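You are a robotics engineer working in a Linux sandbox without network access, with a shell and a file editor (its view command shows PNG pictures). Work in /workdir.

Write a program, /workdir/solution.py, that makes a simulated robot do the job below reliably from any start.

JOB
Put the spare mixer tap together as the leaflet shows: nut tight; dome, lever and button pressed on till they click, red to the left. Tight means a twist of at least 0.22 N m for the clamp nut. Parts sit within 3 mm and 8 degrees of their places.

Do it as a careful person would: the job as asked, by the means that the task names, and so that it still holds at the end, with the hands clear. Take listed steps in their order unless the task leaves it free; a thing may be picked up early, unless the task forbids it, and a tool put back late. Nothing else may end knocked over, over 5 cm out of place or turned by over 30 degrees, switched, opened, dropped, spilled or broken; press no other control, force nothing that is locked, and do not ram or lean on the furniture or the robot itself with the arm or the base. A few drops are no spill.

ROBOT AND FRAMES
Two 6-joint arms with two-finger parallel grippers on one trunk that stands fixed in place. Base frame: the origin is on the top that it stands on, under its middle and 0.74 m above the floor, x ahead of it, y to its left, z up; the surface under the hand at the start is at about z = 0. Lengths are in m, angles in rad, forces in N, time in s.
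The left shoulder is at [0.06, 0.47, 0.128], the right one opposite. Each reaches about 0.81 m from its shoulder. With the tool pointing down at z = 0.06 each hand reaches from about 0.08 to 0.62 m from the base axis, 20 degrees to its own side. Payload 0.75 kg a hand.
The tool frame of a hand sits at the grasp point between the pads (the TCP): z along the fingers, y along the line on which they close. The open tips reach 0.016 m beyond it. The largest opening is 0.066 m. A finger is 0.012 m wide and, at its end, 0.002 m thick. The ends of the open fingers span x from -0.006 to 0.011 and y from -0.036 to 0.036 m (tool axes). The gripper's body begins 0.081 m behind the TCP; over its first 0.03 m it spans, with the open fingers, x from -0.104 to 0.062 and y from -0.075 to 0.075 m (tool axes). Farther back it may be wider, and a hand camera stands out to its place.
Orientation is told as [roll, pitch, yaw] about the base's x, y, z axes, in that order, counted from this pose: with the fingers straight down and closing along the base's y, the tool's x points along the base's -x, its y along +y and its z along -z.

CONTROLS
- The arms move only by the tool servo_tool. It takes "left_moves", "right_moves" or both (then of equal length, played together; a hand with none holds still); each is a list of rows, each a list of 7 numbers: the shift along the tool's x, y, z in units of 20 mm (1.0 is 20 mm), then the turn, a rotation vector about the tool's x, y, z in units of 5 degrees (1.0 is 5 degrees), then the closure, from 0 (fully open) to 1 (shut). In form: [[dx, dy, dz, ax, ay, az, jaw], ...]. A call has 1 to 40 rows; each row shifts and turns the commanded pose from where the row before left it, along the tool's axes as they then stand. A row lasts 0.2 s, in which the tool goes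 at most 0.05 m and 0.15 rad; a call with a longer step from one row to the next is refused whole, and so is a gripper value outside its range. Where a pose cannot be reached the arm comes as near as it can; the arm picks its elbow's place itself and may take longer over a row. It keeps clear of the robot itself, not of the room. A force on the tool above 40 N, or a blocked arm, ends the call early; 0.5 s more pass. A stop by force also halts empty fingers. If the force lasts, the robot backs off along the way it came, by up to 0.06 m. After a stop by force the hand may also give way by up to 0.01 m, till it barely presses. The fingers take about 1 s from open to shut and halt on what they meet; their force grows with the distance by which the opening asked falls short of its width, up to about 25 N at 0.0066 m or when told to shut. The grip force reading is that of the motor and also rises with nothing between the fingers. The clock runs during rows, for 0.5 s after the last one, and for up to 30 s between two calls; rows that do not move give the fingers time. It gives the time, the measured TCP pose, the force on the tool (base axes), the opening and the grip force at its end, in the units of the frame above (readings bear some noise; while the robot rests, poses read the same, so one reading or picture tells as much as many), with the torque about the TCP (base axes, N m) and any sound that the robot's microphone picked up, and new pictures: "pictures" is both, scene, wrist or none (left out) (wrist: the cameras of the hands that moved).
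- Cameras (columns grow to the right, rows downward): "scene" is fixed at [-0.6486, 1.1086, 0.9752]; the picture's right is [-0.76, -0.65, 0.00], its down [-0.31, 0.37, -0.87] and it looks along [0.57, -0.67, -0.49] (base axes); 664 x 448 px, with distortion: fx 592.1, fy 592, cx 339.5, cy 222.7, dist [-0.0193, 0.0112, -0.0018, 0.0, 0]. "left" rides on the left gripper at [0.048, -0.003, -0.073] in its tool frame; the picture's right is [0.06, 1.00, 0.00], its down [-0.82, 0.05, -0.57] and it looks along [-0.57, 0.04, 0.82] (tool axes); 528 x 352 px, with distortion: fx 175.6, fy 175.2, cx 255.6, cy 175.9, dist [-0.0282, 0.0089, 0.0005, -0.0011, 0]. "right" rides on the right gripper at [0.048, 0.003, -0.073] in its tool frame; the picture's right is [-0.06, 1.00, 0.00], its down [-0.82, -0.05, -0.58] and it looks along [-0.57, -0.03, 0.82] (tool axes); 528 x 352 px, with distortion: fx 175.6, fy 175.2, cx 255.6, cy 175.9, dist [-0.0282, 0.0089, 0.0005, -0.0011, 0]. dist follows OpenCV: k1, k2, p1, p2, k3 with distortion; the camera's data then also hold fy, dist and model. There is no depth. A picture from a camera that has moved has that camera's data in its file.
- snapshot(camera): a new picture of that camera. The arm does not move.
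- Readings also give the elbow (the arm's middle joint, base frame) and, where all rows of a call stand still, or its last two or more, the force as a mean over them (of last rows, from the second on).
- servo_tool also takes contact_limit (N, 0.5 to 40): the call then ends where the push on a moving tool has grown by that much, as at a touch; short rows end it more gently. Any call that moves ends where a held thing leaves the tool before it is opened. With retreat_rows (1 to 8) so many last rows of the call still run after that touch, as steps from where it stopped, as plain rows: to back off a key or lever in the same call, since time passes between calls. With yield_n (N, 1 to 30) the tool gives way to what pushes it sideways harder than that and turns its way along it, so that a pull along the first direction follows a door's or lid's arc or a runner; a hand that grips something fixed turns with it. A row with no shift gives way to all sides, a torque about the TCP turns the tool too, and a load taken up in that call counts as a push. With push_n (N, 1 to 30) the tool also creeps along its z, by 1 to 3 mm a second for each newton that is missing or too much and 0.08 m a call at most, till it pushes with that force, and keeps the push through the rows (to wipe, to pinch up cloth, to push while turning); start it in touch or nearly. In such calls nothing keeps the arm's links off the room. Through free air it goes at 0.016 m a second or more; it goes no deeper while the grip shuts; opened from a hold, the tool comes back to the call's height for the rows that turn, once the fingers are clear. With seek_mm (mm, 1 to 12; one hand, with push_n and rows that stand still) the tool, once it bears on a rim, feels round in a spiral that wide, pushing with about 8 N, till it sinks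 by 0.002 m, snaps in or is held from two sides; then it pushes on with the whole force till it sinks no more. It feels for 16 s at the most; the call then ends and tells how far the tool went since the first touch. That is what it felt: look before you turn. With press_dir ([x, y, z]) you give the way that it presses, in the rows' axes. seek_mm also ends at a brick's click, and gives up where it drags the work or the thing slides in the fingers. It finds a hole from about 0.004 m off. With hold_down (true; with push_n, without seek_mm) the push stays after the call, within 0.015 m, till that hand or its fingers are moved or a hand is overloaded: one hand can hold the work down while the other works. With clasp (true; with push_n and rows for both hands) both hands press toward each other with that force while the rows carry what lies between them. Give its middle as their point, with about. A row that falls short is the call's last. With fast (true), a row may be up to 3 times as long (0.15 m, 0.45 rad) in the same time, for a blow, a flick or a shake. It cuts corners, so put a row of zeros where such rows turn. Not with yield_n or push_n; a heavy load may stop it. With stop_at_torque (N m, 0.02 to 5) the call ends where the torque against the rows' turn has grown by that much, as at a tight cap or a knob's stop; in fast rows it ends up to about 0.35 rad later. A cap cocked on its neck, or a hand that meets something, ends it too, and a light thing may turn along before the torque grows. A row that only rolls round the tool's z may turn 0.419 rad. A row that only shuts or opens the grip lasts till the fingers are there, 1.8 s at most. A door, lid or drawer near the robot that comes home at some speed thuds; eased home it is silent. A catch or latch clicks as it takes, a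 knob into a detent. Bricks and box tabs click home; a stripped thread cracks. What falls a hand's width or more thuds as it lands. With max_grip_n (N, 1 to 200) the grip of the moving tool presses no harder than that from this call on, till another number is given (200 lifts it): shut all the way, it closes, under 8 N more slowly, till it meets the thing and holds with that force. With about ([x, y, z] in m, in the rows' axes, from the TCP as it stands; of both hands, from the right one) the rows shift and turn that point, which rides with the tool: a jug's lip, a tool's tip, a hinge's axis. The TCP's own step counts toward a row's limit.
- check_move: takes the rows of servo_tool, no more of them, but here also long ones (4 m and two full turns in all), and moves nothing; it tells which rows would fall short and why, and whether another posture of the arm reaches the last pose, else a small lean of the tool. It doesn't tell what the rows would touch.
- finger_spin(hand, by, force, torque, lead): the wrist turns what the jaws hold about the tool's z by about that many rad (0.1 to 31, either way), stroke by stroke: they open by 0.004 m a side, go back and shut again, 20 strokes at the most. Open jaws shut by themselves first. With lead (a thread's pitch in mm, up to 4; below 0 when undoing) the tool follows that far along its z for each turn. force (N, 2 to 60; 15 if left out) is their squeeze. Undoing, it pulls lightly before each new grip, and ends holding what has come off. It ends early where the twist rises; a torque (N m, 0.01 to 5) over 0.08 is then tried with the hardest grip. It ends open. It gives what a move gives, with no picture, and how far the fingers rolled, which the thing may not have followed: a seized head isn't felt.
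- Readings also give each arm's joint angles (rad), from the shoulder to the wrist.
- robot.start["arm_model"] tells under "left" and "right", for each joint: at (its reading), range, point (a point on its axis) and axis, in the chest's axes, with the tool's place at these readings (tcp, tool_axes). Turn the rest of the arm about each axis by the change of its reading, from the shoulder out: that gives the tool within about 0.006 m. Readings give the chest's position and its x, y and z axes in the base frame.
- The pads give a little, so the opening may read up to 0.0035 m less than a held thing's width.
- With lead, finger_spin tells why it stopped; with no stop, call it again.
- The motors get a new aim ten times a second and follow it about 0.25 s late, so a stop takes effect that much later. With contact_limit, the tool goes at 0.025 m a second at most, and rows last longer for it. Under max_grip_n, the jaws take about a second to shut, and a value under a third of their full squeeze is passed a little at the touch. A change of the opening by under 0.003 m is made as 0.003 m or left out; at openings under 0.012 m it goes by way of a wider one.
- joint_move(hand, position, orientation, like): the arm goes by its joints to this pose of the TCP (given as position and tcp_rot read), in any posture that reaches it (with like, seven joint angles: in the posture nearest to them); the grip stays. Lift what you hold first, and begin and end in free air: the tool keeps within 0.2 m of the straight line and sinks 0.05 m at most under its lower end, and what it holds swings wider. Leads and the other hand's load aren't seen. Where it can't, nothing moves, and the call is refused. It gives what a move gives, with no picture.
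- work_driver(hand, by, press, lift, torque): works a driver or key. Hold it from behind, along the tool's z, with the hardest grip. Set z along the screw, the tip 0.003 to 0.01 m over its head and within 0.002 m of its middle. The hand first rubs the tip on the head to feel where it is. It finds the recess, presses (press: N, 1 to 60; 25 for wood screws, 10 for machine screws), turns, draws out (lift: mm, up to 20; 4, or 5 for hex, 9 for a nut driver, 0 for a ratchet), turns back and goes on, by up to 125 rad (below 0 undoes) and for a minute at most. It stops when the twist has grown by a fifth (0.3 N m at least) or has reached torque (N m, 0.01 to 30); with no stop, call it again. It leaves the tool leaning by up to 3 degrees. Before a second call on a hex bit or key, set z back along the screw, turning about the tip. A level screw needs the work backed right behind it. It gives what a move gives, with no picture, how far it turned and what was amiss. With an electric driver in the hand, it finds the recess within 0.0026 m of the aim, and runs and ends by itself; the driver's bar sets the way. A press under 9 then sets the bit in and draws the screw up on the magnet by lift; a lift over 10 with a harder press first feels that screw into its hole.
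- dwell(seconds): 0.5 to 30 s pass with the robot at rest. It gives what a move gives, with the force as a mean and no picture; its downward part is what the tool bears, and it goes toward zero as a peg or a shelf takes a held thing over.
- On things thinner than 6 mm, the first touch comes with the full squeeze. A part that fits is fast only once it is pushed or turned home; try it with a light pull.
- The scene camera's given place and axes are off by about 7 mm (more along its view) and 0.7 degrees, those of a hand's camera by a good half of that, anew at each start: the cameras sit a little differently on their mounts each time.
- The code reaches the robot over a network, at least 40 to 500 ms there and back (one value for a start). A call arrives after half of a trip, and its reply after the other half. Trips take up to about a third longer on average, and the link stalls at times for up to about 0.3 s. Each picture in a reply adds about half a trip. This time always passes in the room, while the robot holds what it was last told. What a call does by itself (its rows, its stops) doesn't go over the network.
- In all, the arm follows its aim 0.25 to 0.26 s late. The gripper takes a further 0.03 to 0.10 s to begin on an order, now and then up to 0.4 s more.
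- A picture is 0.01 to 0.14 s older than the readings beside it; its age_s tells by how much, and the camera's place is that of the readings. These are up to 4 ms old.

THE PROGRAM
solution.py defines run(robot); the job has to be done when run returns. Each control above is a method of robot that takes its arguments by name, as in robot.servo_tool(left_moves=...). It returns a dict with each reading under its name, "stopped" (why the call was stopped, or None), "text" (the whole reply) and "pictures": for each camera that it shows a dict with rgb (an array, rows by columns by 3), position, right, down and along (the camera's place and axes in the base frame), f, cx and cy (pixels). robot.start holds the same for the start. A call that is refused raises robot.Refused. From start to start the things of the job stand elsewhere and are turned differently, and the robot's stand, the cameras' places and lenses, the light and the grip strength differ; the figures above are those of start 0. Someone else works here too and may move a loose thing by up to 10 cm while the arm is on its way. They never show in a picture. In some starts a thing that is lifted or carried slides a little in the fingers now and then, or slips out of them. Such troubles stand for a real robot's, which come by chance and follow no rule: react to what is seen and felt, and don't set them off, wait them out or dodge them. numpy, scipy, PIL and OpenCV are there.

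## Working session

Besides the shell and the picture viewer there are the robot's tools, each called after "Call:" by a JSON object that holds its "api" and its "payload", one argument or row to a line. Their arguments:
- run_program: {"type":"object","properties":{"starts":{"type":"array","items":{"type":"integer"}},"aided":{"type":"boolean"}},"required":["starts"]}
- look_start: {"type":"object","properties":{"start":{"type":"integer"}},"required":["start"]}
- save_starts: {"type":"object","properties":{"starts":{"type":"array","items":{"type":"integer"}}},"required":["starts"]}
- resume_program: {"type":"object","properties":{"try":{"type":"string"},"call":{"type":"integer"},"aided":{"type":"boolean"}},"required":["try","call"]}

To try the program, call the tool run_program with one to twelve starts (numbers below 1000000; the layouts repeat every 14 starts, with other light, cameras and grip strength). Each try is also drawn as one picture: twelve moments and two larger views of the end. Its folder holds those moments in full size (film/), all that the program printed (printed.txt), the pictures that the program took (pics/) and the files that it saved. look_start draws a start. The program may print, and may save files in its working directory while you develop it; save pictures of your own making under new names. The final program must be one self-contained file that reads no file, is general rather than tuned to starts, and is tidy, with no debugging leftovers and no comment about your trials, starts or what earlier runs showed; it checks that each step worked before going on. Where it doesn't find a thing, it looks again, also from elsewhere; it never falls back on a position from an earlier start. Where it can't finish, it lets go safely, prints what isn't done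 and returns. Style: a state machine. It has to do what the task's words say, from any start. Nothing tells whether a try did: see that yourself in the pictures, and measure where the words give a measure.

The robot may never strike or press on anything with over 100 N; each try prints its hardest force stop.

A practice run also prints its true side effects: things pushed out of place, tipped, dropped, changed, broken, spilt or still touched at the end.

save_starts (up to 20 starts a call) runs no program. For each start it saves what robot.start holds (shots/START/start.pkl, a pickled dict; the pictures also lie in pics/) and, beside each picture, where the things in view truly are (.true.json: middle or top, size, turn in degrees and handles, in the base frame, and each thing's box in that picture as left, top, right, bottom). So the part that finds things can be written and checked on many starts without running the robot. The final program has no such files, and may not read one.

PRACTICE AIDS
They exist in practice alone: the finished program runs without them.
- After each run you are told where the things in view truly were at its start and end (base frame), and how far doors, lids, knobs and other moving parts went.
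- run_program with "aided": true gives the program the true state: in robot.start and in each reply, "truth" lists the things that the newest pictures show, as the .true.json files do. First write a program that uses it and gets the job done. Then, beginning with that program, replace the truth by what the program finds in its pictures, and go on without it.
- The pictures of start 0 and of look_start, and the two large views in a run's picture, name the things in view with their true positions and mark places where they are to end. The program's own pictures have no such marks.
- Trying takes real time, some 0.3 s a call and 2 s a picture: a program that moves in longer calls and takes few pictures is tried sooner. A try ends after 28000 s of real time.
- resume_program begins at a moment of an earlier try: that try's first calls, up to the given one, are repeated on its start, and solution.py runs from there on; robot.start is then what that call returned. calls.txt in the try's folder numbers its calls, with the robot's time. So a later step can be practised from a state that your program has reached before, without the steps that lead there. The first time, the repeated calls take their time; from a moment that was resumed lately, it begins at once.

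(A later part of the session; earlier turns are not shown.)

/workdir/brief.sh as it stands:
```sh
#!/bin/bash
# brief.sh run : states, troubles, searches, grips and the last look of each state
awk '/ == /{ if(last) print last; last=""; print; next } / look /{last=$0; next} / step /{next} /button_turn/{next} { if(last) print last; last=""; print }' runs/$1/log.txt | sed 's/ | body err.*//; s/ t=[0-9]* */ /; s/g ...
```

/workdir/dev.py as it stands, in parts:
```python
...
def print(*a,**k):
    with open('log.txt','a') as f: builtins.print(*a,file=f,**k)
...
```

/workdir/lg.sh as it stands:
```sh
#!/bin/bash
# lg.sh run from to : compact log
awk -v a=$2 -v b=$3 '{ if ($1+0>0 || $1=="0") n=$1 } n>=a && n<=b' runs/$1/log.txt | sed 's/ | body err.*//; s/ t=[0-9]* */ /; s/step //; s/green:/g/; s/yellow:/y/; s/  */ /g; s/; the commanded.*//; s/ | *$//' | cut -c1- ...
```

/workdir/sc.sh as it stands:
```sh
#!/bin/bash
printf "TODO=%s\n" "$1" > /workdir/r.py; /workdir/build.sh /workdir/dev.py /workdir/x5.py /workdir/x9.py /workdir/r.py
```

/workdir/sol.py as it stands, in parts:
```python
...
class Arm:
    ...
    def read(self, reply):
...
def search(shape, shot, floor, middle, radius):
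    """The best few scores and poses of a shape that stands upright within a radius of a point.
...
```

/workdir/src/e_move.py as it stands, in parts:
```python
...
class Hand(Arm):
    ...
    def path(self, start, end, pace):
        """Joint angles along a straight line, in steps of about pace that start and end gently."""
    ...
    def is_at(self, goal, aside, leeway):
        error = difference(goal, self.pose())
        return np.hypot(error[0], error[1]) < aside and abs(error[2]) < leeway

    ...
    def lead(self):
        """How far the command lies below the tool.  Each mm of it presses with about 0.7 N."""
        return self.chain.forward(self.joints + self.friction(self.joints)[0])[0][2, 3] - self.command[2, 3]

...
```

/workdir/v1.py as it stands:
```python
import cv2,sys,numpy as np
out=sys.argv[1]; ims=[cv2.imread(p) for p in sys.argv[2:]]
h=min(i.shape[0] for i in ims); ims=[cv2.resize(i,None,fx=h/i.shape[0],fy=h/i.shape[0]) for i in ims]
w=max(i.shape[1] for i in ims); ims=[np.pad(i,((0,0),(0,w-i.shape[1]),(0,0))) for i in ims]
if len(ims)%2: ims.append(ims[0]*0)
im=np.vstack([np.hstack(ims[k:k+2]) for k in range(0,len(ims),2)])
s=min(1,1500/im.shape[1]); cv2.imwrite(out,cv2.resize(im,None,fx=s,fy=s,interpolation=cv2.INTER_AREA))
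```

View /workdir/v/a.png

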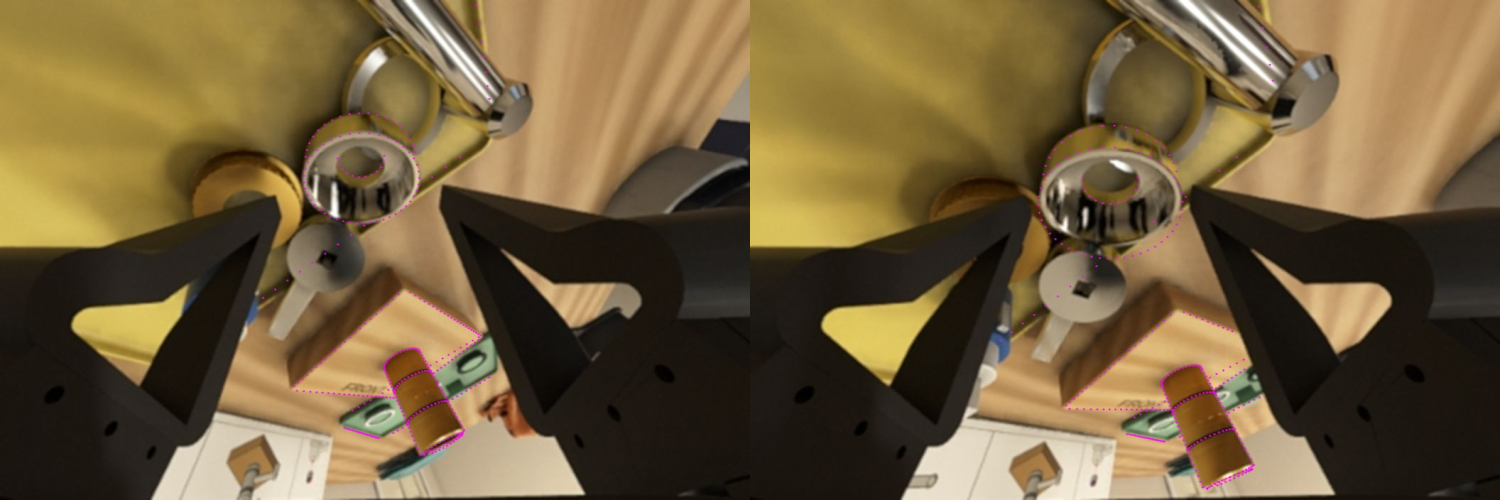

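```bash
cd /workdir && cat src/e_hand.py src/e_move.py
```

```text
# ---------------------------------------------------------------- arms

JOINTS = [0, 1, 3, 4, 5, 6]
WIDEST, FULL_GRIP = 66.0, 200
LEANS = np.radians(np.arange(0, 41, 5))


class Chain:
    """An arm as its readings tell it."""

    def __init__(self, start, side):
        model, chest = start["arm_model"][side], np.array(start["chest position"])
        self.rest = np.array(model["at"])[JOINTS]
        self.points = 1000 * (np.array(model["point"])[JOINTS] + chest)
        self.axes = unit(np.array(model["axis"])[JOINTS])
        self.tool = pose(1000 * (model["tcp"] + chest), Rotation.from_matrix(np.transpose(model["tool_axes"])).as_matrix())
        self.limits = np.array(model["range"])[JOINTS] + [0.12, -0.12]
        self.limits[2, 0] = 0.42

    def forward(self, joints):
        """The tool's pose, and a point on each joint's axis with that axis."""
        turn, shift, points, axes = np.eye(3), np.zeros(3), [], []
        for point, axis, angle in zip(self.points, self.axes, joints - self.rest):
            point, axis = turn @ point + shift, turn @ axis
            step = rotation(axis * angle)
            turn, shift = step @ turn, step @ (shift - point) + point
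            points.append(point)
            axes.append(axis)
        return pose(shift, turn) @ self.tool, np.array(points), np.array(axes)

    def solve(self, goal, joints):
        """Joint angles near the given ones that bring the tool to the goal, or None."""
        scale = np.array([1, 1, 1, 300, 300, 300])
        for _ in range(40):
            tool, points, axes = self.forward(joints)
            error = difference(goal, tool) * scale
            if np.abs(error).max() < 1e-3:
                return joints
            jacobian = np.vstack([np.cross(axes, tool[:3, 3] - points).T, 300 * axes.T])
            step = np.linalg.solve(jacobian.T @ jacobian + np.eye(6), jacobian.T @ error)
            joints = joints + step * min(1, 0.4 / np.abs(step).max())
        return None

    def loads(self, joints):
        """A rough measure, in N m, of the arm's weight on each joint."""
        tool, points, axes = self.forward(joints)
        middles = (points[1] + points[2]) / 2, (points[2] + points[4]) / 2, (points[4] + tool[:3, 3]) / 2
        return sum(0.0085 * (np.cross(UP, middle - points) * axes).sum(1) * (np.arange(6) <= last)
                   for middle, last in zip(middles, (1, 2, 5)))


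class Arm:
    """Where a hand and its camera truly are."""

    WANDER = np.array([0.8, 0.8, 0.8, 0.004, 0.004, 0.004])

    def __init__(self, start, side, belief):
        self.side, self.belief = side, belief
        self.sign = 1 if side == "left" else -1
        self.chain = Chain(start, side)
        self.offset, self.sag = belief.add([0.03] * 6), belief.add([0.012] * 6)
        self.stand, self.wander = belief.add(doubt(3, 3, 0.006, 0.006)), belief.add(self.WANDER)
        self.mounting = belief.add([4, 3, 4.5, 0.004, 0.004, 0.004])
        s = self.sign
        axes = np.transpose([(0.0599 * s, 0.9982, 0), (-0.8167, 0.0489 * s, -0.575), (-0.5739, 0.0346 * s, 0.8182)])
        self.drawn_mount = pose((47.6, -2.8 * s, -73.5), Rotation.from_matrix(axes).as_matrix())
        self.joints = self.chain.rest
        self.read(start)

    def read(self, reply):
        axes = Rotation.from_euler("xyz", reply[self.side + "_tcp_rot"]).as_matrix() @ FINGERS_DOWN
        self.reading = pose(1000 * np.array(reply[self.side + "_position"]), axes)
        self.opening = 1000 * reply[self.side + "_grip_width"]
        coarse = np.array(reply[self.side + "_joint angles"])[JOINTS]
        joints = self.chain.solve(self.reading, coarse)
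        joints = coarse if joints is None else joints
        self.belief.fade(self.wander, np.exp(-np.linalg.norm(joints - self.joints) / 1.5 - 0.002), self.WANDER)
        self.joints, self.loads = joints, self.chain.loads(joints)

    def bent(self, joints, loads):
        return joints + self.belief.mean[self.offset] + self.belief.mean[self.sag] * loads

    def footing(self):
        shoulder = pose(self.chain.points[1])
        return shoulder @ nudge(self.belief.mean[self.stand]) @ inverse(shoulder)

    def pose(self):
        tool = self.chain.forward(self.bent(self.joints, self.loads))[0]
        return self.footing() @ tool @ nudge(self.belief.mean[self.wander])

    def jacobian(self):
        _, points, axes = self.chain.forward(self.bent(self.joints, self.loads))
        result = np.zeros((6, Belief.SIZE))
        result[:, self.offset] = np.vstack([np.cross(points, axes).T, axes.T])
        result[:, self.sag] = result[:, self.offset] * self.loads
        result[:, self.stand] = twist_map(pose(self.chain.points[1]))
        result[:, self.wander] = twist_map(self.pose())
        return result

    def mount(self):
        error = self.belief.mean[self.mounting]
        return pose(self.drawn_mount[:3, 3] + error[:3], rotation(error[3:]) @ self.drawn_mount[:3, :3])

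    def camera(self):
        return self.pose() @ self.mount()

    def camera_jacobian(self):
        result = self.jacobian()
        result[:, self.mounting] = twist_map(self.pose() @ pose(self.mount()[:3, 3]))
        return result

    def joints_for(self, goal, joints):
        """The readings, near the given ones, at which the tool is truly at the goal; None if out of reach."""
        wanted = inverse(self.footing()) @ goal @ inverse(nudge(self.belief.mean[self.wander]))
        bent = self.chain.solve(wanted, joints)
        if bent is None:
            return None
        joints = bent
        for _ in range(3):
            joints = joints + bent - self.bent(joints, self.chain.loads(joints))
        inside = (joints > self.chain.limits[:, 0]) & (joints < self.chain.limits[:, 1])
        return joints if inside.all() else None

    def outward(self, point):
        """The heading from the shoulder to a point."""
        return np.arctan2(*(point - self.chain.points[1])[1::-1])

    def posture(self, goal):
        """As joints_for, from any posture."""
        outward = self.outward(goal[:3, 3])
        seed = np.array([-self.sign * outward, 0.1, 1.6, 0, 1.4, self.sign * wrap(tool_yaw(goal) - outward)])
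        joints = self.chain.solve(goal, seed) if lean_of(goal) > 0.8 else None
        if joints is not None:      # of the wrist's two ways to a level pose, always the same one
            seed = wrap(joints + (joints[4] < 0) * np.array([0, 0, 0, np.pi, -2 * joints[4], np.pi]))
        return self.joints_for(goal, seed)

    def reaches(self, *goals, bend=0.55):
        """Whether all these poses can be taken with this bend left in the elbow."""
        return all(joints is not None and joints[2] > bend for joints in map(self.posture, goals))

    def strain(self, *goals):
        """How far the wrist has to twist for these poses; infinite if one is out of reach or leaves it straight."""
        postures = [self.posture(goal) for goal in goals]
        if any(joints is None or joints[2] < 0.6 or joints[4] < 0.4 for joints in postures) or np.ptp(postures, axis=0).max() > 1:
            return np.inf
        return np.abs(postures)[:, 3:].max()

    def stance(self, point, yaw=None):
        """The most upright pose in reach that has the fingertips at a point, or None."""
        yaw = self.outward(point) if yaw is None else yaw
        return next((tool for tool in (tips_at(point, tool_axes(yaw, lean)) for lean in LEANS) if self.reaches(tool)), None)


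class Trouble(Exception):
    """A step did not go as planned."""


class Hand(Arm):
    """Moves an arm in true places, making up for the friction in its joints."""

    def __init__(self, robot, side, belief):
        super().__init__(robot.start, side, belief)
        self.robot = robot
        self.command = self.reading     # where the last row left the commanded pose
        self.slack = self.joints        # the command under which the joints rest without strain
        self.gap = WIDEST               # the opening that is asked of the fingers
        self.clicks = 0

    def rows(self, frames):
        """The rows that lead the commanded pose from frame to frame, as an argument of a call."""
        steps = [difference(end, start).reshape(2, 3) @ start[:3, :3] for start, end in zip(frames, frames[1:])]
        return {self.side + "_moves": [np.r_[shift / 20, np.degrees(turn) / 5, 1 - self.gap / WIDEST].tolist() for shift, turn in steps]}

    def send(self, commands, **options):
        """Plays commanded joint angles as rows.  Returns the last reply."""
        frames = [self.command]
        for command in commands:
            last = frames[-1]
            shift, turn = difference(self.chain.forward(command)[0], last).reshape(2, 3)
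            count = int(max(np.linalg.norm(shift) / 45, np.linalg.norm(turn) / 0.14)) + 1
            frames += [pose(last[:3, 3] + share * shift, rotation(share * turn) @ last[:3, :3]) for share in np.arange(1, count + 1) / count]
        for first in range(0, len(frames) - 1, 40):
            reply = self.robot.servo_tool(**self.rows(frames[first:first + 41]), **options)
            self.read(reply)
            self.command = frames[first:first + 41][-1]
            self.clicks += "snap" in str(reply.get("heard"))
            resting = self.joints + self.friction(self.joints)[0]
            if "now the measured" in reply["text"]:
                self.command, self.slack = self.reading, resting
            elif "out of reach" in reply["text"]:
                if np.linalg.norm(difference(self.command, self.chain.forward(resting)[0])[:3]) > 6:
                    self.command, self.slack = self.chain.forward(resting)[0], resting
                raise Trouble(f"the {self.side} arm cannot go there")
            if reply["stopped"]:
                break
        return reply

    def clears_body(self, *goals):
        """Whether the arm would keep off the robot's own body on its way through these poses."""
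        stops = [self.joints] + [joints for joints in map(self.posture, goals) if joints is not None]
        way = [self.chain.forward(joints)[0] for start, end in zip(stops, stops[1:]) for joints in np.linspace(start, end, 5)[1:]]
        return "robot's body" not in self.robot.check_move(**self.rows([self.command] + way))["text"]

    def shot(self):
        return Shot(self, self.send([self.slack], pictures="wrist")["pictures"][self.side])

    def grip(self, gap, force=FULL_GRIP):
        self.gap = min(gap, WIDEST)
        self.send([self.slack], max_grip_n=force)

    def path(self, start, end, pace):
        """Joint angles along a straight line, in steps of about pace that start and end gently."""
        first, last = self.chain.forward(start)[0][:3, 3], self.chain.forward(end)[0][:3, 3]
        count = int(1.3 * max(np.linalg.norm(last - first) / pace, np.abs(end - start).max() / 0.13)) + 1
        shares = np.arange(1, count + 1) / count
        path = []
        for share in (shares + 0.5 - 0.5 * np.cos(np.pi * shares)) / 2:
            between = start + share * (end - start)
            joints = self.chain.solve(pose(first + share * (last - first), self.chain.forward(between)[0][:3, :3]), between)
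            path.append(between if joints is None or joints[2] < 0.35 else joints)
        return path

    def friction(self, joints):
        """The middle and half the width of the band in which a command leaves each joint at rest."""
        _, shoulder, elbow = self.chain.loads(joints)[:3]
        return (np.array([0, 11 - 2.35 * shoulder, 22 - 6.8 * elbow, 0, 0, 0]) / 1000,
                np.array([2.2, 7.5 + 1.6 * abs(shoulder), 7, 3.5, 3.5, 3.5]) / 1000)

    def move(self, *goals, pace=30.0, onward=False, **options):
        """Takes the tool through true poses to within a few mm.  Returns whether a force or a torque stopped it.

        An onward move keeps the strain that the last one left, and may meet something."""
        path = [self.joints]
        for goal in goals:
            joints = None if goal is None else self.posture(goal)
            if joints is None:
                raise Trouble(f"a place is out of the {self.side} hand's reach")
            path += self.path(path[-1], joints, pace)
        strain = onward * (self.slack - self.joints - self.friction(self.joints)[0])
        commands, ahead = [], np.zeros(6)
        for before, joints in zip(path, path[1:]):
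            (middle, half), step = self.friction(joints), joints - before
            ahead = ahead + (np.sign(step) * half - ahead) * (1 - np.exp(-np.abs(step) / 0.003))
            commands.append(joints + middle + strain + ahead)
        self.slack = path[-1] + middle + strain
        stopped = self.send(commands + [commands[-1], self.slack], **options)["stopped"]
        if stopped and (not onward or "left the tool" in stopped):
            raise Trouble(stopped)
        return bool(stopped)

    def is_at(self, goal, aside, leeway):
        error = difference(goal, self.pose())
        return np.hypot(error[0], error[1]) < aside and abs(error[2]) < leeway

    def home_in(self, goal, leeway, aside=1.1, tries=5):
        """Repeats short moves till the tool is less than a leeway over or under a goal, and less than aside from it."""
        for _ in range(tries):
            if self.move(goal, pace=4, onward=True):
                raise Trouble("the hand has met something")
            if self.is_at(goal, aside, leeway):
                break

    def lead(self):
        """How far the command lies below the tool.  Each mm of it presses with about 0.7 N."""
        return self.chain.forward(self.joints + self.friction(self.joints)[0])[0][2, 3] - self.command[2, 3]

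    def sink(self, goal_at, height, end, lead, stride=4.0):
        """Goes down through goal_at(height) to the end, a click, or till it presses with that lead.  Returns the height."""
        clicks, step = self.clicks, stride
        for _ in range(30):
            wanted = max(end, height - step)
            stopped = self.move(goal_at(wanted), pace=0.75 * stride, onward=True)
            height = wanted + self.pose()[2, 3] - goal_at(wanted)[2, 3]
            if stopped or self.clicks > clicks or self.lead() > lead or height < end + 1:
                break
            step = stride if height > wanted + 2 else 12
        return height
```

```bash
cd /workdir && cat sub.py && python3 - <<'EOF'
import re,glob
# leads seen in free homing in the last full batch
import numpy as np
leads=[]
for f in glob.glob('/workdir/runs/067_start*/log.txt'):
    st=None
    for l in open(f):
        if ' == ' in l: st=l.split()[-1]
        m=re.search(r'lead (-?[\d.]+)',l)
        if m and st=='PICK': leads.append(float(m.group(1)))
print(len(leads),np.percentile(leads,[0,1,50,99,100]))
EOF
python3 - <<'EOF'
import sys; sys.path.insert(0,'/workdir')
p='/workdir/src/e_move.py'; s=open(p).read()
s=s.replace('''        """Repeats short moves till the tool is less than a leeway over or under a goal, and less than aside from it."""''','''        """Repeats short moves till the tool is within a leeway over or under a goal and aside from it, or presses."""''')
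s=s.replace('''            if self.is_at(goal, aside, leeway):
                break''','''            if self.is_at(goal, aside, leeway) or self.lead() > 10:
                break''')
open(p,'w').write(s)
EOF
./sc.sh "{10:[3,7,8],8:[6,7,3],1:[3,6,8,9],2:[3,6,7,9],5:[8,9,3]}" && python3 -c "import solution"
```

```text
def sub(p,*pairs):
    s=open(p).read()
    for a,b in zip(pairs[::2],pairs[1::2]):
        assert s.count(a)==1,(p,a,s.count(a)); s=s.replace(a,b)
    open(p,'w').write(s)
def between(p,a,b,new):
    s=open(p).read(); assert s.count(a)==1,(a,s.count(a)); i=s.index(a); j=s.index(b,i+1) if b else len(s); open(p,'w').write(s[:i]+new+s[j:])
481 [-5.8  -4.72 -0.2   5.54  6.6 ]
```

Call:
{"api": "resume_program", "payload": {
  "try": "068_start1",
  "call": 179,
  "aided": true
}}

```text
start 1: the program ran to its end; ended at 1293 s after 392 calls; force stops 2, the hardest at 42 N; side effects: none; picture: runs/077_start1/film.png
truly, at the start (base frame, m): tap body middle [0.29, -0.002, 0.054], turned 135.0 degrees; base seal middle [0.249, 0.197, 0.014], turned -91.0 degrees; chrome plinth middle [0.252, -0.218, 0.009], turned -89.0 degrees; bearing ring middle [0.337, 0.196, 0.015], turned -91.0 degrees; swivel spout middle [0.371, 0.283, 0.033], turned -91.0 degrees; bearing ring middle [0.425, 0.194, 0.015], turned -91.0 degrees; tap cartridge middle [0.428, -0.303, 0.036], turned -89.0 degrees; clamp nut middle [0.34, -0.216, 0.012], turned -89.0 degrees; chrome dome middle [0.428, -0.214, 0.015], turned -89.0 degrees; tap lever middle [0.294, -0.305, 0.018], turned -89.0 degrees; index button middle [0.26, 0.381, 0.006], turned 152.0 degrees; yellow tray middle [0.341, -0.26, 0.006], turned -89.0 degrees; green tray middle [0.337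, 0.24, 0.013], turned -91.0 degrees; tap leaflet middle [0.604, -0.001, 0.133], turned -90.0 degrees; yellow tea towel middle [0.288, -0.587, 0.028], its own corners [[0.285, -0.63, 0.001], [0.256, -0.708, 0.001], [0.338, -0.592, 0.001], [0.334, -0.452, 0.001]], 19% lying open
truly, at the end (base frame, m): tap body middle [0.29, -0.002, 0.054], turned 135.0 degrees; base seal middle [0.249, 0.193, 0.014], turned -91.0 degrees; chrome plinth middle [0.219, -0.188, 0.009], turned -116.0 degrees; bearing ring middle [0.336, 0.193, 0.015], turned -88.0 degrees; swivel spout middle [0.289, 0.157, 0.03], turned -101.0 degrees; tap cartridge middle [0.372, -0.102, 0.032], turned -87.0 degrees; clamp nut middle [0.317, 0.328, 0.019], turned 52.0 degrees; chrome dome middle [0.362, -0.111, 0.045], turned -55.0 degrees; tap lever middle [0.216, 0.368, 0.012], turned -135.0 degrees; index button middle [0.261, 0.116, 0.012], turned 90.0 degrees; green tray middle [0.338, 0.236, 0.013], turned -91.0 degrees; yellow tray middle [0.325, -0.245, 0.006], turned -93.0 degrees; tap leaflet middle [0.604, -0.001, 0.133], turned -90.0 degrees; yellow tea towel middle [0.288, -0.587, 0.028], its own corners [[0.285, -0.63, 0.001], [0.256, -0.708, 0.001], [0.338, -0.592, 0.001], [0.334, -0.452, 0.001]], 19% lying open
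```

Call:
{"api": "resume_program", "payload": {
  "try": "068_start2",
  "call": 168,
  "aided": true
}}

```text
start 2: the program ran to its end; ended at 627 s after 90 calls; force stops 0; side effects: none; picture: runs/078_start2/film.png
truly, at the start (base frame, m): tap body middle [0.36, -0.014, 0.054], turned 50.0 degrees; base seal middle [0.252, 0.191, 0.014], turned -90.0 degrees; chrome plinth middle [0.243, -0.206, 0.009], turned -91.0 degrees; bearing ring middle [0.34, 0.191, 0.015], turned -90.0 degrees; swivel spout middle [0.372, 0.279, 0.033], turned -90.0 degrees; bearing ring middle [0.428, 0.191, 0.015], turned -90.0 degrees; tap cartridge middle [0.416, -0.296, 0.036], turned -91.0 degrees; clamp nut middle [0.331, -0.207, 0.012], turned -91.0 degrees; chrome dome middle [0.419, -0.208, 0.015], turned -91.0 degrees; tap lever middle [0.282, -0.294, 0.018], turned -91.0 degrees; index button middle [0.23, 0.359, 0.006], turned -160.0 degrees; green tray middle [0.34, 0.235, 0.013], turned -90.0 degrees; yellow tray middle [0.33, -0.251, 0.006], turned -91.0 degrees; tap leaflet middle [0.615, -0.015, 0.133], turned -90.0 degrees
truly, at the end (base frame, m): tap body middle [0.36, -0.014, 0.054], turned 50.0 degrees; base seal middle [0.25, 0.186, 0.015], turned -86.0 degrees; chrome plinth middle [0.243, -0.206, 0.009], turned -91.0 degrees; bearing ring middle [0.324, 0.181, 0.014], turned -94.0 degrees; swivel spout middle [0.447, 0.267, 0.028], turned 124.0 degrees; bearing ring middle [0.416, 0.215, 0.015], turned -98.0 degrees; tap cartridge middle [0.232, -0.085, 0.032], turned -91.0 degrees; clamp nut middle [0.383, -0.133, 0.028], turned -92.0 degrees; chrome dome middle [0.407, -0.133, 0.018], turned -89.0 degrees; tap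 lever middle [0.282, -0.294, 0.018], turned -91.0 degrees; index button middle [0.368, 0.223, 0.012], turned -124.0 degrees; green tray middle [0.339, 0.232, 0.013], turned -90.0 degrees; yellow tray middle [0.33, -0.251, 0.006], turned -91.0 degrees; tap leaflet middle [0.615, -0.015, 0.133], turned -90.0 degrees; yellow tea towel middle [0.288, -0.587, 0.028], its own corners [[0.285, -0.63, 0.001], [0.256, -0.708, 0.001], [0.338, -0.592, 0.001], [0.334, -0.452, 0.001]], 19% lying open
^^^^^^^^^^^^^^^^^^^^^^^^^^^^^^^^^^^^^^^^^^^^
  File "solution.py", line 2268, in move
    r=m0(h,*goals,**k)
  File "solution.py", line 836, in move
    raise Trouble(stopped)
<run_path>.Trouble: stopped in row 14 (left hand): the held thing left the tool; the commanded pose is now the measured one
```

Call:
{"api": "resume_program", "payload": {
  "try": "068_start5",
  "call": 196,
  "aided": true
}}

```text
start 5: the program ran to its end; ended at 712 s after 118 calls; force stops 0; side effects: mixer button is still touched; picture: runs/079_start5/film.png
truly, at the start (base frame, m): tap body middle [0.294, -0.041, 0.054], turned 3.0 degrees; base seal middle [0.256, 0.189, 0.014], turned -88.0 degrees; chrome plinth middle [0.253, -0.223, 0.009], turned -87.0 degrees; bearing ring middle [0.344, 0.192, 0.015], turned -88.0 degrees; swivel spout middle [0.373, 0.281, 0.033], turned -88.0 degrees; bearing ring middle [0.432, 0.195, 0.015], turned -88.0 degrees; tap cartridge middle [0.432, -0.301, 0.036], turned -87.0 degrees; clamp nut middle [0.341, -0.218, 0.012], turned -87.0 degrees; chrome dome middle [0.429, -0.213, 0.015], turned -87.0 degrees; tap lever middle [0.298, -0.309, 0.018], turned -87.0 degrees; index button middle [0.217, 0.272, 0.01], turned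 145.0 degrees; green tray middle [0.343, 0.236, 0.013], turned -88.0 degrees; yellow tray middle [0.343, -0.262, 0.006], turned -87.0 degrees; tap leaflet middle [0.603, -0.001, 0.133], turned -90.0 degrees
truly, at the end (base frame, m): tap body middle [0.294, -0.041, 0.054], turned 3.0 degrees; base seal middle [0.263, 0.183, 0.014], turned -91.0 degrees; chrome plinth middle [0.253, -0.224, 0.009], turned -87.0 degrees; swivel spout middle [0.225, 0.172, 0.032], turned -83.0 degrees; bearing ring middle [0.433, 0.194, 0.015], turned -88.0 degrees; tap cartridge middle [0.345, -0.181, 0.023], turned -86.0 degrees; clamp nut middle [0.351, -0.222, 0.012], turned -86.0 degrees; chrome dome middle [0.427, -0.205, 0.015], turned -89.0 degrees; tap lever middle [0.425, 0.305, 0.015], turned 53.0 degrees; index button middle [0.293, -0.04, 0.142], turned 0.0 degrees; yellow tray middle [0.343, -0.262, 0.006], turned -87.0 degrees; green tray middle [0.343, 0.236, 0.013], turned -88.0 degrees; tap leaflet middle [0.606, 0.0, 0.133], turned -89.0 degrees; yellow tea towel middle [0.288, -0.587, 0.028], its own corners [[0.285, -0.63, 0.001], [0.256, -0.708, 0.001], [0.338, -0.592, 0.001], [0.334, -0.452, 0.001]], 19% lying open
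-70,0,0]
    ~~~~~~~~~~~~~^^^^^^^^^^^^^^^^^^^^^^^^^^^^^^^^^^^^^^^^
  File "solution.py", line 2268, in move
    r=m0(h,*goals,**k)
  File "solution.py", line 825, in move
    raise Trouble(f"a place is out of the {self.side} hand's reach")
<run_path>.Trouble: a place is out of the left hand's reach
```

```bash
cd /workdir; for r in $(ls runs | tail -3); do echo "#### $r"; ./brief.sh $r 125 | grep -v ' search \| fallen 1 \|grip (6[0-9]'; done
```

```text
#### 077_start1
179 == swivel spout FIND
182 look l g0.91 y0.93 body:0.83 |
191 look l g0.89 body:0.87 |
191 fallen 3 [(0.06, 480, 18, 72, 63), (0.01, 469, 86, 70, 57), (-0.07, 408, 141, 21, 174), (-0.1, 372, 127, 52, 93), (-0.12,
193 look l g0.86 y0.89 body:0.82 |
202 look l g0.94 body:0.98 |
202 fallen 3 [(0.14, 533, 80, 28, 94), (0.11, 546, 108, 67, 47), (0.07, 546, 81, 30, 168), (0.06, 542, 102, 27, 88), (0.06, 5
204 look l g0.94 body:0.91 |
213 look l g0.88 body:0.87 |
213 fallen 3 [(0.55, 286, 156, 28, 26), (0.53, 286, 156, 27, 25), (0.45, 282, 158, 28, 159), (0.28, 284, 164, 27, 175), (0.19
213 look l g0.89 body:0.9 spout:0.73 | centre err [ 1.2 -3.7 -5.8] tilt 27 true 26
213 == swivel spout PICK
223 look l g0.78 spout:0.62 | centre err [ 0.6 -3.3 -4.4] tilt 27 true 26
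224 grip (0, 200) -> 52.6
227 look l g0.82 spout:0.88 | centre err [-0.5 -4.7 -1.8] tilt 27 true 27
227 == swivel spout CARRY
231 look l g1.0 y0.98 body:0.83 spout:0.82 ON [ -1.6 0.4 122.8] y0.0 t0.3 | spout err [-0. -2.9 1.2] y1 true z122 tilt1
237 == clamp nut FIND
240 look r y0.9 body:0.82 |
249 look r y0.9 body:0.94 |
249 fallen 3 [(0.57, 248, -229, 15, 8), (0.57, 248, -229, 15, 7), (0.54, 253, -234, 14, 166)]
249 look r y0.87 body:0.94 nut:0.63 | centre err [144.1 -95.6 8.7] tilt 14 true 180
249 == clamp nut PICK
261 look r y0.71 body:0.93 nut:0.53 | centre err [143.9 -95.8 9. ] tilt 16 true 180
262 grip (0, 200) -> 5.4
clamp nut, pick: the fingers do not hold it
262 == clamp nut RECOVER
263 grip (19.4,) -> 19.400000000000002
264 == clamp nut FIND
266 look r y0.94 body:0.92 |
275 look r y0.88 body:0.91 |
275 fallen 3 [(0.55, 230, -212, 13, 9), (0.55, 230, -213, 13, 8), (0.52, 233, -218, 11, 174)]
277 look r y0.99 body:0.92 |
286 look r y0.91 body:0.93 |
286 fallen 3 [(0.57, 231, -211, 12, 7), (0.57, 231, -211, 13, 7), (0.52, 233, -217, 10, 176)]
286 look r y0.93 body:0.93 nut:0.65 | centre err [126.1 -77.3 6.4] tilt 14 true 180
286 == clamp nut PICK
298 look r y0.78 body:1.0 nut:0.48 | centre err [125.6 -77.8 8.3] tilt 14 true 180
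299 grip (0, 200) -> 6.5
clamp nut, pick: the fingers do not hold it
299 == clamp nut RECOVER
300 grip (20.5,) -> 20.2
301 == clamp nut FIND
303 look r y0.91 body:0.95 |
312 look r y0.76 body:0.9 |
312 fallen 3 [(0.58, 217, -194, 12, 7), (0.57, 217, -195, 12, 7), (0.53, 214, -202, 15, 162)]
312 look r y0.75 body:0.89 nut:0.65 | centre err [111.7 -59.7 6.2] tilt 14 true 180
312 == clamp nut PICK
320 look r y0.9 body:1.0 nut:0.52 | centre err [111.5 -60.4 8. ] tilt 15 true 180
 >> 144 servo_tool ['stopped in row 4 (right hand): the force on the tool passed its limit at 42 N (the readings are from aft
clamp nut, pick: the hand has met something
323 == clamp nut RECOVER
324 grip (76.30000000000001,) -> 65.19999999999999
325 == clamp nut FIND
327 look r y0.88 body:0.93 |
336 look r y0.84 body:0.92 |
336 fallen 3 [(1.11, 104, -138, 12, 174), (1.11, 104, -138, 12, 174), (0.84, 104, -139, 5, 1)]
336 look r y0.84 body:0.92 nut:0.81 | centre err [-0.3 -6.8 5.5] tilt 179 true 180
336 == clamp nut LIFT_FALLEN
348 look r y0.56 body:0.87 nut:0.67 | centre err [-1. -5.2 2.7] tilt 179 true 180
349 grip (0, 200) -> 53.6
352 look r y0.54 body:0.92 nut:0.7 | centre err [-0.9 -4.5 2.7] tilt 178 true 180
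352 == clamp nut HAND_OVER
367 look l y0.98 nut:0.85 ON [-17.5 4. 287. ] y45.6 t93.0 | centre err [-0.5 -1.3 -0.1] tilt 93 true 92
368 grip (0, 200) -> 48.2
373 look l g0.86 nut:0.76 | nut err [ 0.8 -3. -1.8] y69 true z207 tilt1
373 == clamp nut CARRY
377 look l y0.78 body:0.84 nut:0.6 ON [ -1. 0. 126.3] y-48.5 t0.3 | nut err [-1.2 -3.1 0.6] y69 true z126 tilt1
384 == lever FIND
387 look r y0.9 body:0.91 |
396 look r y0.81 body:0.9 |
396 fallen 3 [(0.74, 226, -156, 26, 165), (0.73, 226, -156, 26, 165), (0.7, 226, -156, 26, 167), (0.44, 229, -155, 21, 17), (
396 look r y0.88 body:0.89 lever:0.77 | centre err [-1.7 -6.1 3.2] tilt 164 true 163
396 == lever LIFT_FALLEN
410 look r y0.97 lever:0.76 | centre err [-1.6 -5.9 3.1] tilt 164 true 163
411 grip (0, 200) -> 42.8
414 look r y0.85 body:1.0 lever:0.69 | centre err [-1. -5.5 3. ] tilt 163 true 162
414 == lever HAND_OVER
432 look l y0.89 lever:0.59 | centre err [-0.5 -7.2 -1.8] tilt 87 true 92
433 grip (0, 200) -> 43.6
438 look l g0.77 body:1.0 lever:0.58 | lever err [ 1.4 -4.6 -1.6] y0 true z210 tilt5
438 == lever CARRY
442 look l y0.85 body:0.83 lever:0.63 ON [ -1.6 -0.6 153.1] y0.2 t0.2 | lever err [-1.8 -5.5 -0.7] y0 true z154 tilt3
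447 grip (56.8,) -> 56.9
448 == index button FIND
450 look l g0.75 y1.0 body:0.8 |
459 look l g0.75 body:0.89 |
459 fallen 3 [(0.46, 230, 166, 37, 91), (0.18, 209, 171, 34, 133), (0.15, 212, 171, 27, 80), (0.04, 208, 148, 6, 0), (0.02, 2
461 look l g0.79 y0.89 body:0.81 |
470 look l g0.82 body:0.91 |
470 fallen 3 [(0.5, 261, 122, 16, 144), (0.49, 260, 121, 14, 144), (0.38, 321, 205, 15, 86), (0.28, 262, 122, 15, 14), (0.27,
470 look l g0.82 body:0.9 button:0.31 | centre err [ 0.5 -1.7 4.5] tilt 145 true 90
470 == index button LIFT_FALLEN
482 look l g0.58 y0.74 body:0.88 button:0.3 | centre err [-4.3 -3.9 3.7] tilt 148 true 90
483 grip (0, 200) -> 10.1
index button, lift_fallen: the fingers do not hold it
483 == index button RECOVER
484 grip (24.1,) -> 24.1
485 == index button FIND
487 look l g0.76 y1.0 body:0.84 |
496 look l g0.83 body:0.86 |
496 fallen 3 [(0.58, 258, 119, 14, 98), (0.43, 257, 120, 15, 146), (0.38, 257, 119, 13, 88), (0.25, 259, 119, 12, 39), (0.2, 
496 look l g0.83 body:0.86 button:0.69 | centre err [ 0.7 -0.3 3. ] tilt 83 true 90
496 == index button LIFT_FALLEN
508 look l g0.33 body:0.57 button:0.78 | centre err [ 0.5 -2.2 0.4] tilt 85 true 90
509 grip (0, 200) -> 17.6
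index button, lift_fallen: the fingers do not hold it
509 == index button RECOVER
510 grip (31.6,) -> 29.5
511 == index button FIND
513 look l g0.78 y1.0 body:0.81 |
522 look l g0.83 body:0.85 |
522 fallen 3 [(0.51, 259, 118, 13, 91), (0.46, 255, 119, 18, 145), (0.43, 230, 164, 36, 72), (0.27, 259, 118, 12, 28), (0.26,
522 look l g0.81 body:0.84 button:0.72 | centre err [-0.2 -4.6 2.3] tilt 80 true 90
522 == index button LIFT_FALLEN
534 look l g0.55 body:0.7 button:0.85 | centre err [ 0.3 -2.8 1.1] tilt 83 true 90
535 grip (0, 200) -> 20.2
 >> 357 servo_tool ['stopped in row 3 (left hand): the held thing left the tool
index button, lift_fallen: stopped in row 3 (left hand): the held thing left the tool
536 == index button RECOVER
537 grip (14.0,) -> 14.0
538 == index button FIND
540 look l g0.78 y1.0 body:0.83 |
549 look l g0.76 body:0.86 |
549 fallen 3 [(0.45, 231, 166, 38, 93), (0.21, 208, 174, 39, 148), (0.19, 209, 171, 33, 138), (0.0, 209, 147, 7, 4), (-0.0, 2
551 look l g0.8 y1.0 body:0.92 |
560 look l g0.92 body:0.87 |
560 fallen 3 [(0.57, 260, 113, 12, 91), (0.47, 256, 114, 16, 144), (0.42, 257, 113, 13, 83), (0.28, 256, 114, 16, 21), (0.26,
560 look l g0.92 body:0.87 button:0.69 | centre err [-0. -2.6 -0.1] tilt 82 true 90
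560 == index button LIFT_FALLEN
569 look l g0.68 body:0.87 button:0.65 | centre err [-1.1 -2.3 -0. ] tilt 89 true 90
 >> 392 servo_tool ['stopped in row 6 (left hand): the force on the tool passed its limit at 41 N (the readings are from afte
index button, lift_fallen: the hand has met something
571 == END waiting 1
#### 078_start2
168 == swivel spout FIND
171 look l g0.92 y0.85 body:0.8 |
180 look l g0.69 body:0.88 |
180 fallen 3 [(0.47, 291, 154, 30, 159), (0.39, 292, 152, 29, 163), (0.19, 295, 158, 31, 102), (0.18, 300, 164, 28, 0), (0.17
180 look l g0.79 body:0.88 spout:0.68 | centre err [-4.9 -0.3 -0.1] tilt 159 true 158
180 == swivel spout LIFT_FALLEN
194 look r g0.65 spout:0.64 | centre err [-4.9 0.4 0.5] tilt 159 true 158
195 grip (0, 200) -> 16.9
 >> 29 servo_tool ['stopped in row 6 (right hand): the held thing left the tool
swivel spout, lift_fallen: stopped in row 6 (right hand): the held thing left the tool
197 == swivel spout RECOVER
198 grip (14.0,) -> 14.0
199 == swivel spout FIND
202 look l g1.0 y0.82 body:0.8 |
211 look l g0.78 body:0.83 |
211 fallen 3 [(0.51, 291, 152, 28, 159), (0.5, 292, 152, 29, 162), (0.19, 293, 159, 36, 107), (0.18, 300, 163, 28, 1), (0.16,
211 look l g0.87 body:0.83 spout:0.67 | centre err [-5.2 0.9 1. ] tilt 159 true 158
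211 == swivel spout LIFT_FALLEN
228 look r g0.75 spout:0.64 | centre err [-5. 1.9 0.9] tilt 159 true 158
229 grip (0, 200) -> 16.9
232 look r g0.81 spout:0.6 | centre err [-3.8 4.8 3. ] tilt 159 true 158
232 == swivel spout HAND_OVER
247 look l y0.86 spout:0.66 | centre err [-1.6 1.9 -1. ] tilt 95 true 94
248 grip (0, 200) -> 52.400000000000006
253 look l g0.98 spout:0.71 | spout err [-7.9 3.7 5.5] y2 true z172 tilt10
253 == swivel spout CARRY
257 look l g1.0 y0.93 body:0.81 spout:0.69 ON [ 1.7 -0.9 114.9] y93.2 t0.6 | spout err [-4. 2.9 3.7] y1 true z111 tilt1
 >> 90 servo_tool ['heard: thud', 'stopped in row 14 (left hand): the held thing left the tool
Traceback (most recent call last):
 File "solution.py", line 2308, in run
 try: trace(job,robot)
 ~~~~~^^^^^^^^^^^
 File "solution.py", line 2278, in trace
 while job.state is not State.DONE and not (STOP and STOP(job)):
 ~~~~^^^^^
 File "solution.py", line 2304, in stop
 job.hand.move(job.holding_at(job.part.rim+14),pace=6); job.look(); job.put_down(); job.vacated[job.hand]=job.vacated[job.han
 ~~~~~~~~~~~~^^
 File "solution.py", line 2028, in put_down
 self.travel(raised(self.picked_at, 20))
 ~~~~~~~~~~~^^^^^^^^^^^^^^^^^^^^^^^^^^^^
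 File "solution.py", line 1789, in travel
 self.hand.move(self.lifted(self.hand.pose()), self.lifted(goal), goal)
 ~~~~~~~~~~~~~~^^^^^^^^^^^^^^^^^^^^^^^^^^^^^^^^^^^^^^^^^^^^^^^^^^^^^^^^
 File "solution.py", line 2268, in move
 r=m0(h,*goals,**k)
 File "solution.py", line 836, in move
 raise Trouble(stopped)
<run_path>.Trouble: stopped in row 14 (left hand): the held thing left the tool

#### 079_start5
196 == lever FIND
198 look r y0.94 body:0.92 |
207 look r y0.91 body:1.0 |
207 fallen 3 [(0.75, 334, -211, 32, 162), (0.73, 334, -211, 32, 161), (0.52, 332, -211, 23, 6), (0.51, 332, -211, 23, 2), (0.
207 look r y0.93 body:1.0 lever:0.83 | centre err [-0.3 2.2 4. ] tilt 165 true 165
207 == lever LIFT_FALLEN
220 look r y0.86 body:0.94 lever:0.59 | centre err [-0.2 3.1 4. ] tilt 166 true 165
221 grip (0, 200) -> 42.7
224 look r y0.77 body:0.89 lever:0.81 | centre err [0.1 3.4 5.5] tilt 164 true 165
224 == lever HAND_OVER
243 look l y0.94 body:0.76 lever:0.6 | centre err [-2.1 2.3 -1.1] tilt 94 true 95
244 grip (0, 200) -> 43.0
249 look l g0.64 lever:0.72 | lever err [-6.8 1.2 6.1] y2 true z201 tilt7
249 == lever CARRY
253 look l y0.94 body:0.8 lever:0.67 ON [ -1.3 0.1 151.2] y-0.2 t0.6 | lever err [-2.7 0.2 0.9] y3 true z151 tilt2
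258 grip (56.8,) -> 56.300000000000004
259 == index button FIND
262 look r g0.94 y0.97 body:0.59 |
271 look r g0.84 body:1.0 |
271 fallen 3 [(0.93, 488, -21, 7, 174), (0.92, 489, -21, 8, 168), (0.9, 491, -20, 7, 154), (0.63, 487, -21, 11, 27), (0.51, 5
271 look r g0.84 body:1.0 button:0.93 | centre err [-4. 2.5 1.8] tilt 177 true 180
271 == index button LIFT_FALLEN
287 look r button:0.84 | centre err [-3.2 3.5 -0.6] tilt 179 true 180
288 grip (0, 200) -> 22.0
291 look r button:0.75 | centre err [-3.9 3.2 0.7] tilt 179 true 178
291 == index button HAND_OVER
306 look l y1.0 button:0.54 | centre err [-2.2 3.8 -0.4] tilt 94 true 96
307 grip (0, 200) -> 22.4
312 look l g0.95 button:0.64 | button err [-7.1 1.4 1.1] y2 true z206 tilt12
312 == index button CARRY
314 look l y1.0 body:0.75 button:0.81 ON [ -0. 1.6 136.9] y-2.9 t2.6 | button err [-2.6 2.4 1.5] y1 true z136 tilt3
Traceback (most recent call last):
 File "solution.py", line 2308, in run
 try: trace(job,robot)
 ~~~~~^^^^^^^^^^^
 File "solution.py", line 2278, in trace
 while job.state is not State.DONE and not (STOP and STOP(job)):
 ~~~~^^^^^
 File "solution.py", line 2304, in stop
 job.hand.move(job.holding_at(job.part.rim+14),pace=6); job.look(); job.put_down(); job.vacated[job.hand]=job.vacated[job.han
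 ~~~~~~~~~~~~~^^^^^^^^^^^^^^^^^^^^^^^^^^^^^^^^^^^^^^^^
 File "solution.py", line 2268, in move
 r=m0(h,*goals,**k)
 File "solution.py", line 825, in move
 raise Trouble(f"a place is out of the {self.side} hand's reach")
<run_path>.Trouble: a place is out of the left hand's reach
```

```bash
cd /workdir; ./lg.sh 077_start1 496 571 150 | grep -v 'search\|fallen' | head -70; python3 v1.py v/a.png runs/077_start1/o_505.jpg runs/077_start1/o_508.jpg runs/077_start1/o_534.jpg runs/077_start1/o_569.jpg; grep -n "BUTTON" src/b_shapes.py; grep -n "^PADS\|^TIPS" src/*.py
```

```text
496 look l g0.83 body:0.86 |
496 look l g0.83 body:0.86 button:0.69 | centre err [ 0.7 -0.3 3. ] tilt 83 true 90
496 == index button LIFT_FALLEN
501 look l g0.75 body:0.86 button:0.64 | centre err [ 0.4 -1.9 0.7] tilt 84 true 90
503 look l g0.7 body:0.95 button:0.68 | centre err [ 0.4 -2. 0.6] tilt 85 true 90
505 look l g0.49 body:0.83 button:0.79 | centre err [ 0.5 -2.1 0.6] tilt 85 true 90
506 z26.9 e[0.0 1.3 -0.3] lead 2.0 op 38.2 F[2 0] lean 6 roll 60 
507 z17.9 e[1.1 -1.1 11.6] lead 13.7 op 36.4 F[-3 18] lean 6 roll 60 
508 look l g0.33 body:0.57 button:0.78 | centre err [ 0.5 -2.2 0.4] tilt 85 true 90
509 grip (0, 200) -> 17.6
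509 == index button RECOVER
510 grip (31.6,) -> 29.5
511 == index button FIND
513 look l g0.78 y1.0 body:0.81 |
516 look l g0.93 body:0.86 |
519 look l g0.84 body:1.0 |
522 look l g0.83 body:0.85 |
522 look l g0.81 body:0.84 button:0.72 | centre err [-0.2 -4.6 2.3] tilt 80 true 90
522 == index button LIFT_FALLEN
527 look l g0.83 body:0.83 button:0.61 | centre err [ 0.1 -3.2 3.4] tilt 80 true 90
529 look l g0.73 body:0.88 button:0.69 | centre err [ 0.2 -2.6 1. ] tilt 82 true 90
531 look l g0.57 body:0.85 button:0.77 | centre err [ 0.3 -2.8 1. ] tilt 82 true 90
532 z26.9 e[0.4 -1.7 -0.2] lead 2.3 op 37.4 F[-2 -1] lean 8 roll 63 
533 z17.6 e[0.9 -3.3 11.4] lead 13.7 op 35.6 F[-9 16] lean 8 roll 62 
534 look l g0.55 body:0.7 button:0.85 | centre err [ 0.3 -2.8 1.1] tilt 83 true 90
535 grip (0, 200) -> 20.2
 >> 357 servo_tool ['stopped in row 3 (left hand): the held thing left the tool
536 == index button RECOVER
537 grip (14.0,) -> 14.0
538 == index button FIND
540 look l g0.78 y1.0 body:0.83 |
543 look l g0.93 body:0.89 |
546 look l g0.76 body:0.82 |
549 look l g0.76 body:0.86 |
551 look l g0.8 y1.0 body:0.92 |
554 look l g0.8 y0.86 body:0.88 |
557 look l g0.82 body:0.93 |
560 look l g0.92 body:0.87 |
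560 look l g0.92 body:0.87 button:0.69 | centre err [-0. -2.6 -0.1] tilt 82 true 90
560 == index button LIFT_FALLEN
565 look l g0.73 body:0.84 button:0.51 | centre err [-0.1 -2.4 0.6] tilt 83 true 90
567 look l g0.89 body:0.9 button:0.58 | centre err [-1.2 -2.3 -0.2] tilt 89 true 90
569 look l g0.68 body:0.87 button:0.65 | centre err [-1.1 -2.3 -0. ] tilt 89 true 90
570 z35.6 e[4.6 1.8 9.7] lead 14.8 op 37.8 F[8 16] lean 20 roll -118 
 >> 392 servo_tool ['stopped in row 6 (left hand): the force on the tool passed its limit at 41 N (the readings are from after the stop)
571 z35.3 e[9.5 6.5 29.1] lead 2.6 op 38.5 F[-12 -2] lean 19 roll -118 
571 == END waiting 1
201:BUTTON = Shape([circle(10.3, 11, "dark"), circle(11.9, 9, "light", -1), circle(12.1, 0, "any", 1),
219:WHOLE_BUTTON = Shape([*rims(10.3, 11), *rims(11.9, 0, 9), *rims(-7.5, 0)], [Tube(0, 11.9, 0, 9, "any"), Tube(0, 10.3, 9, 11)],
src/a_geom.py:23:TIPS = np.array([4.0, 0.0, 17.0])       # the point between the fingertips, in the tool's frame
src/a_geom.py:24:PADS = np.array([3.0, 0.0, 16.5])       # and that between the ends of the pads
```

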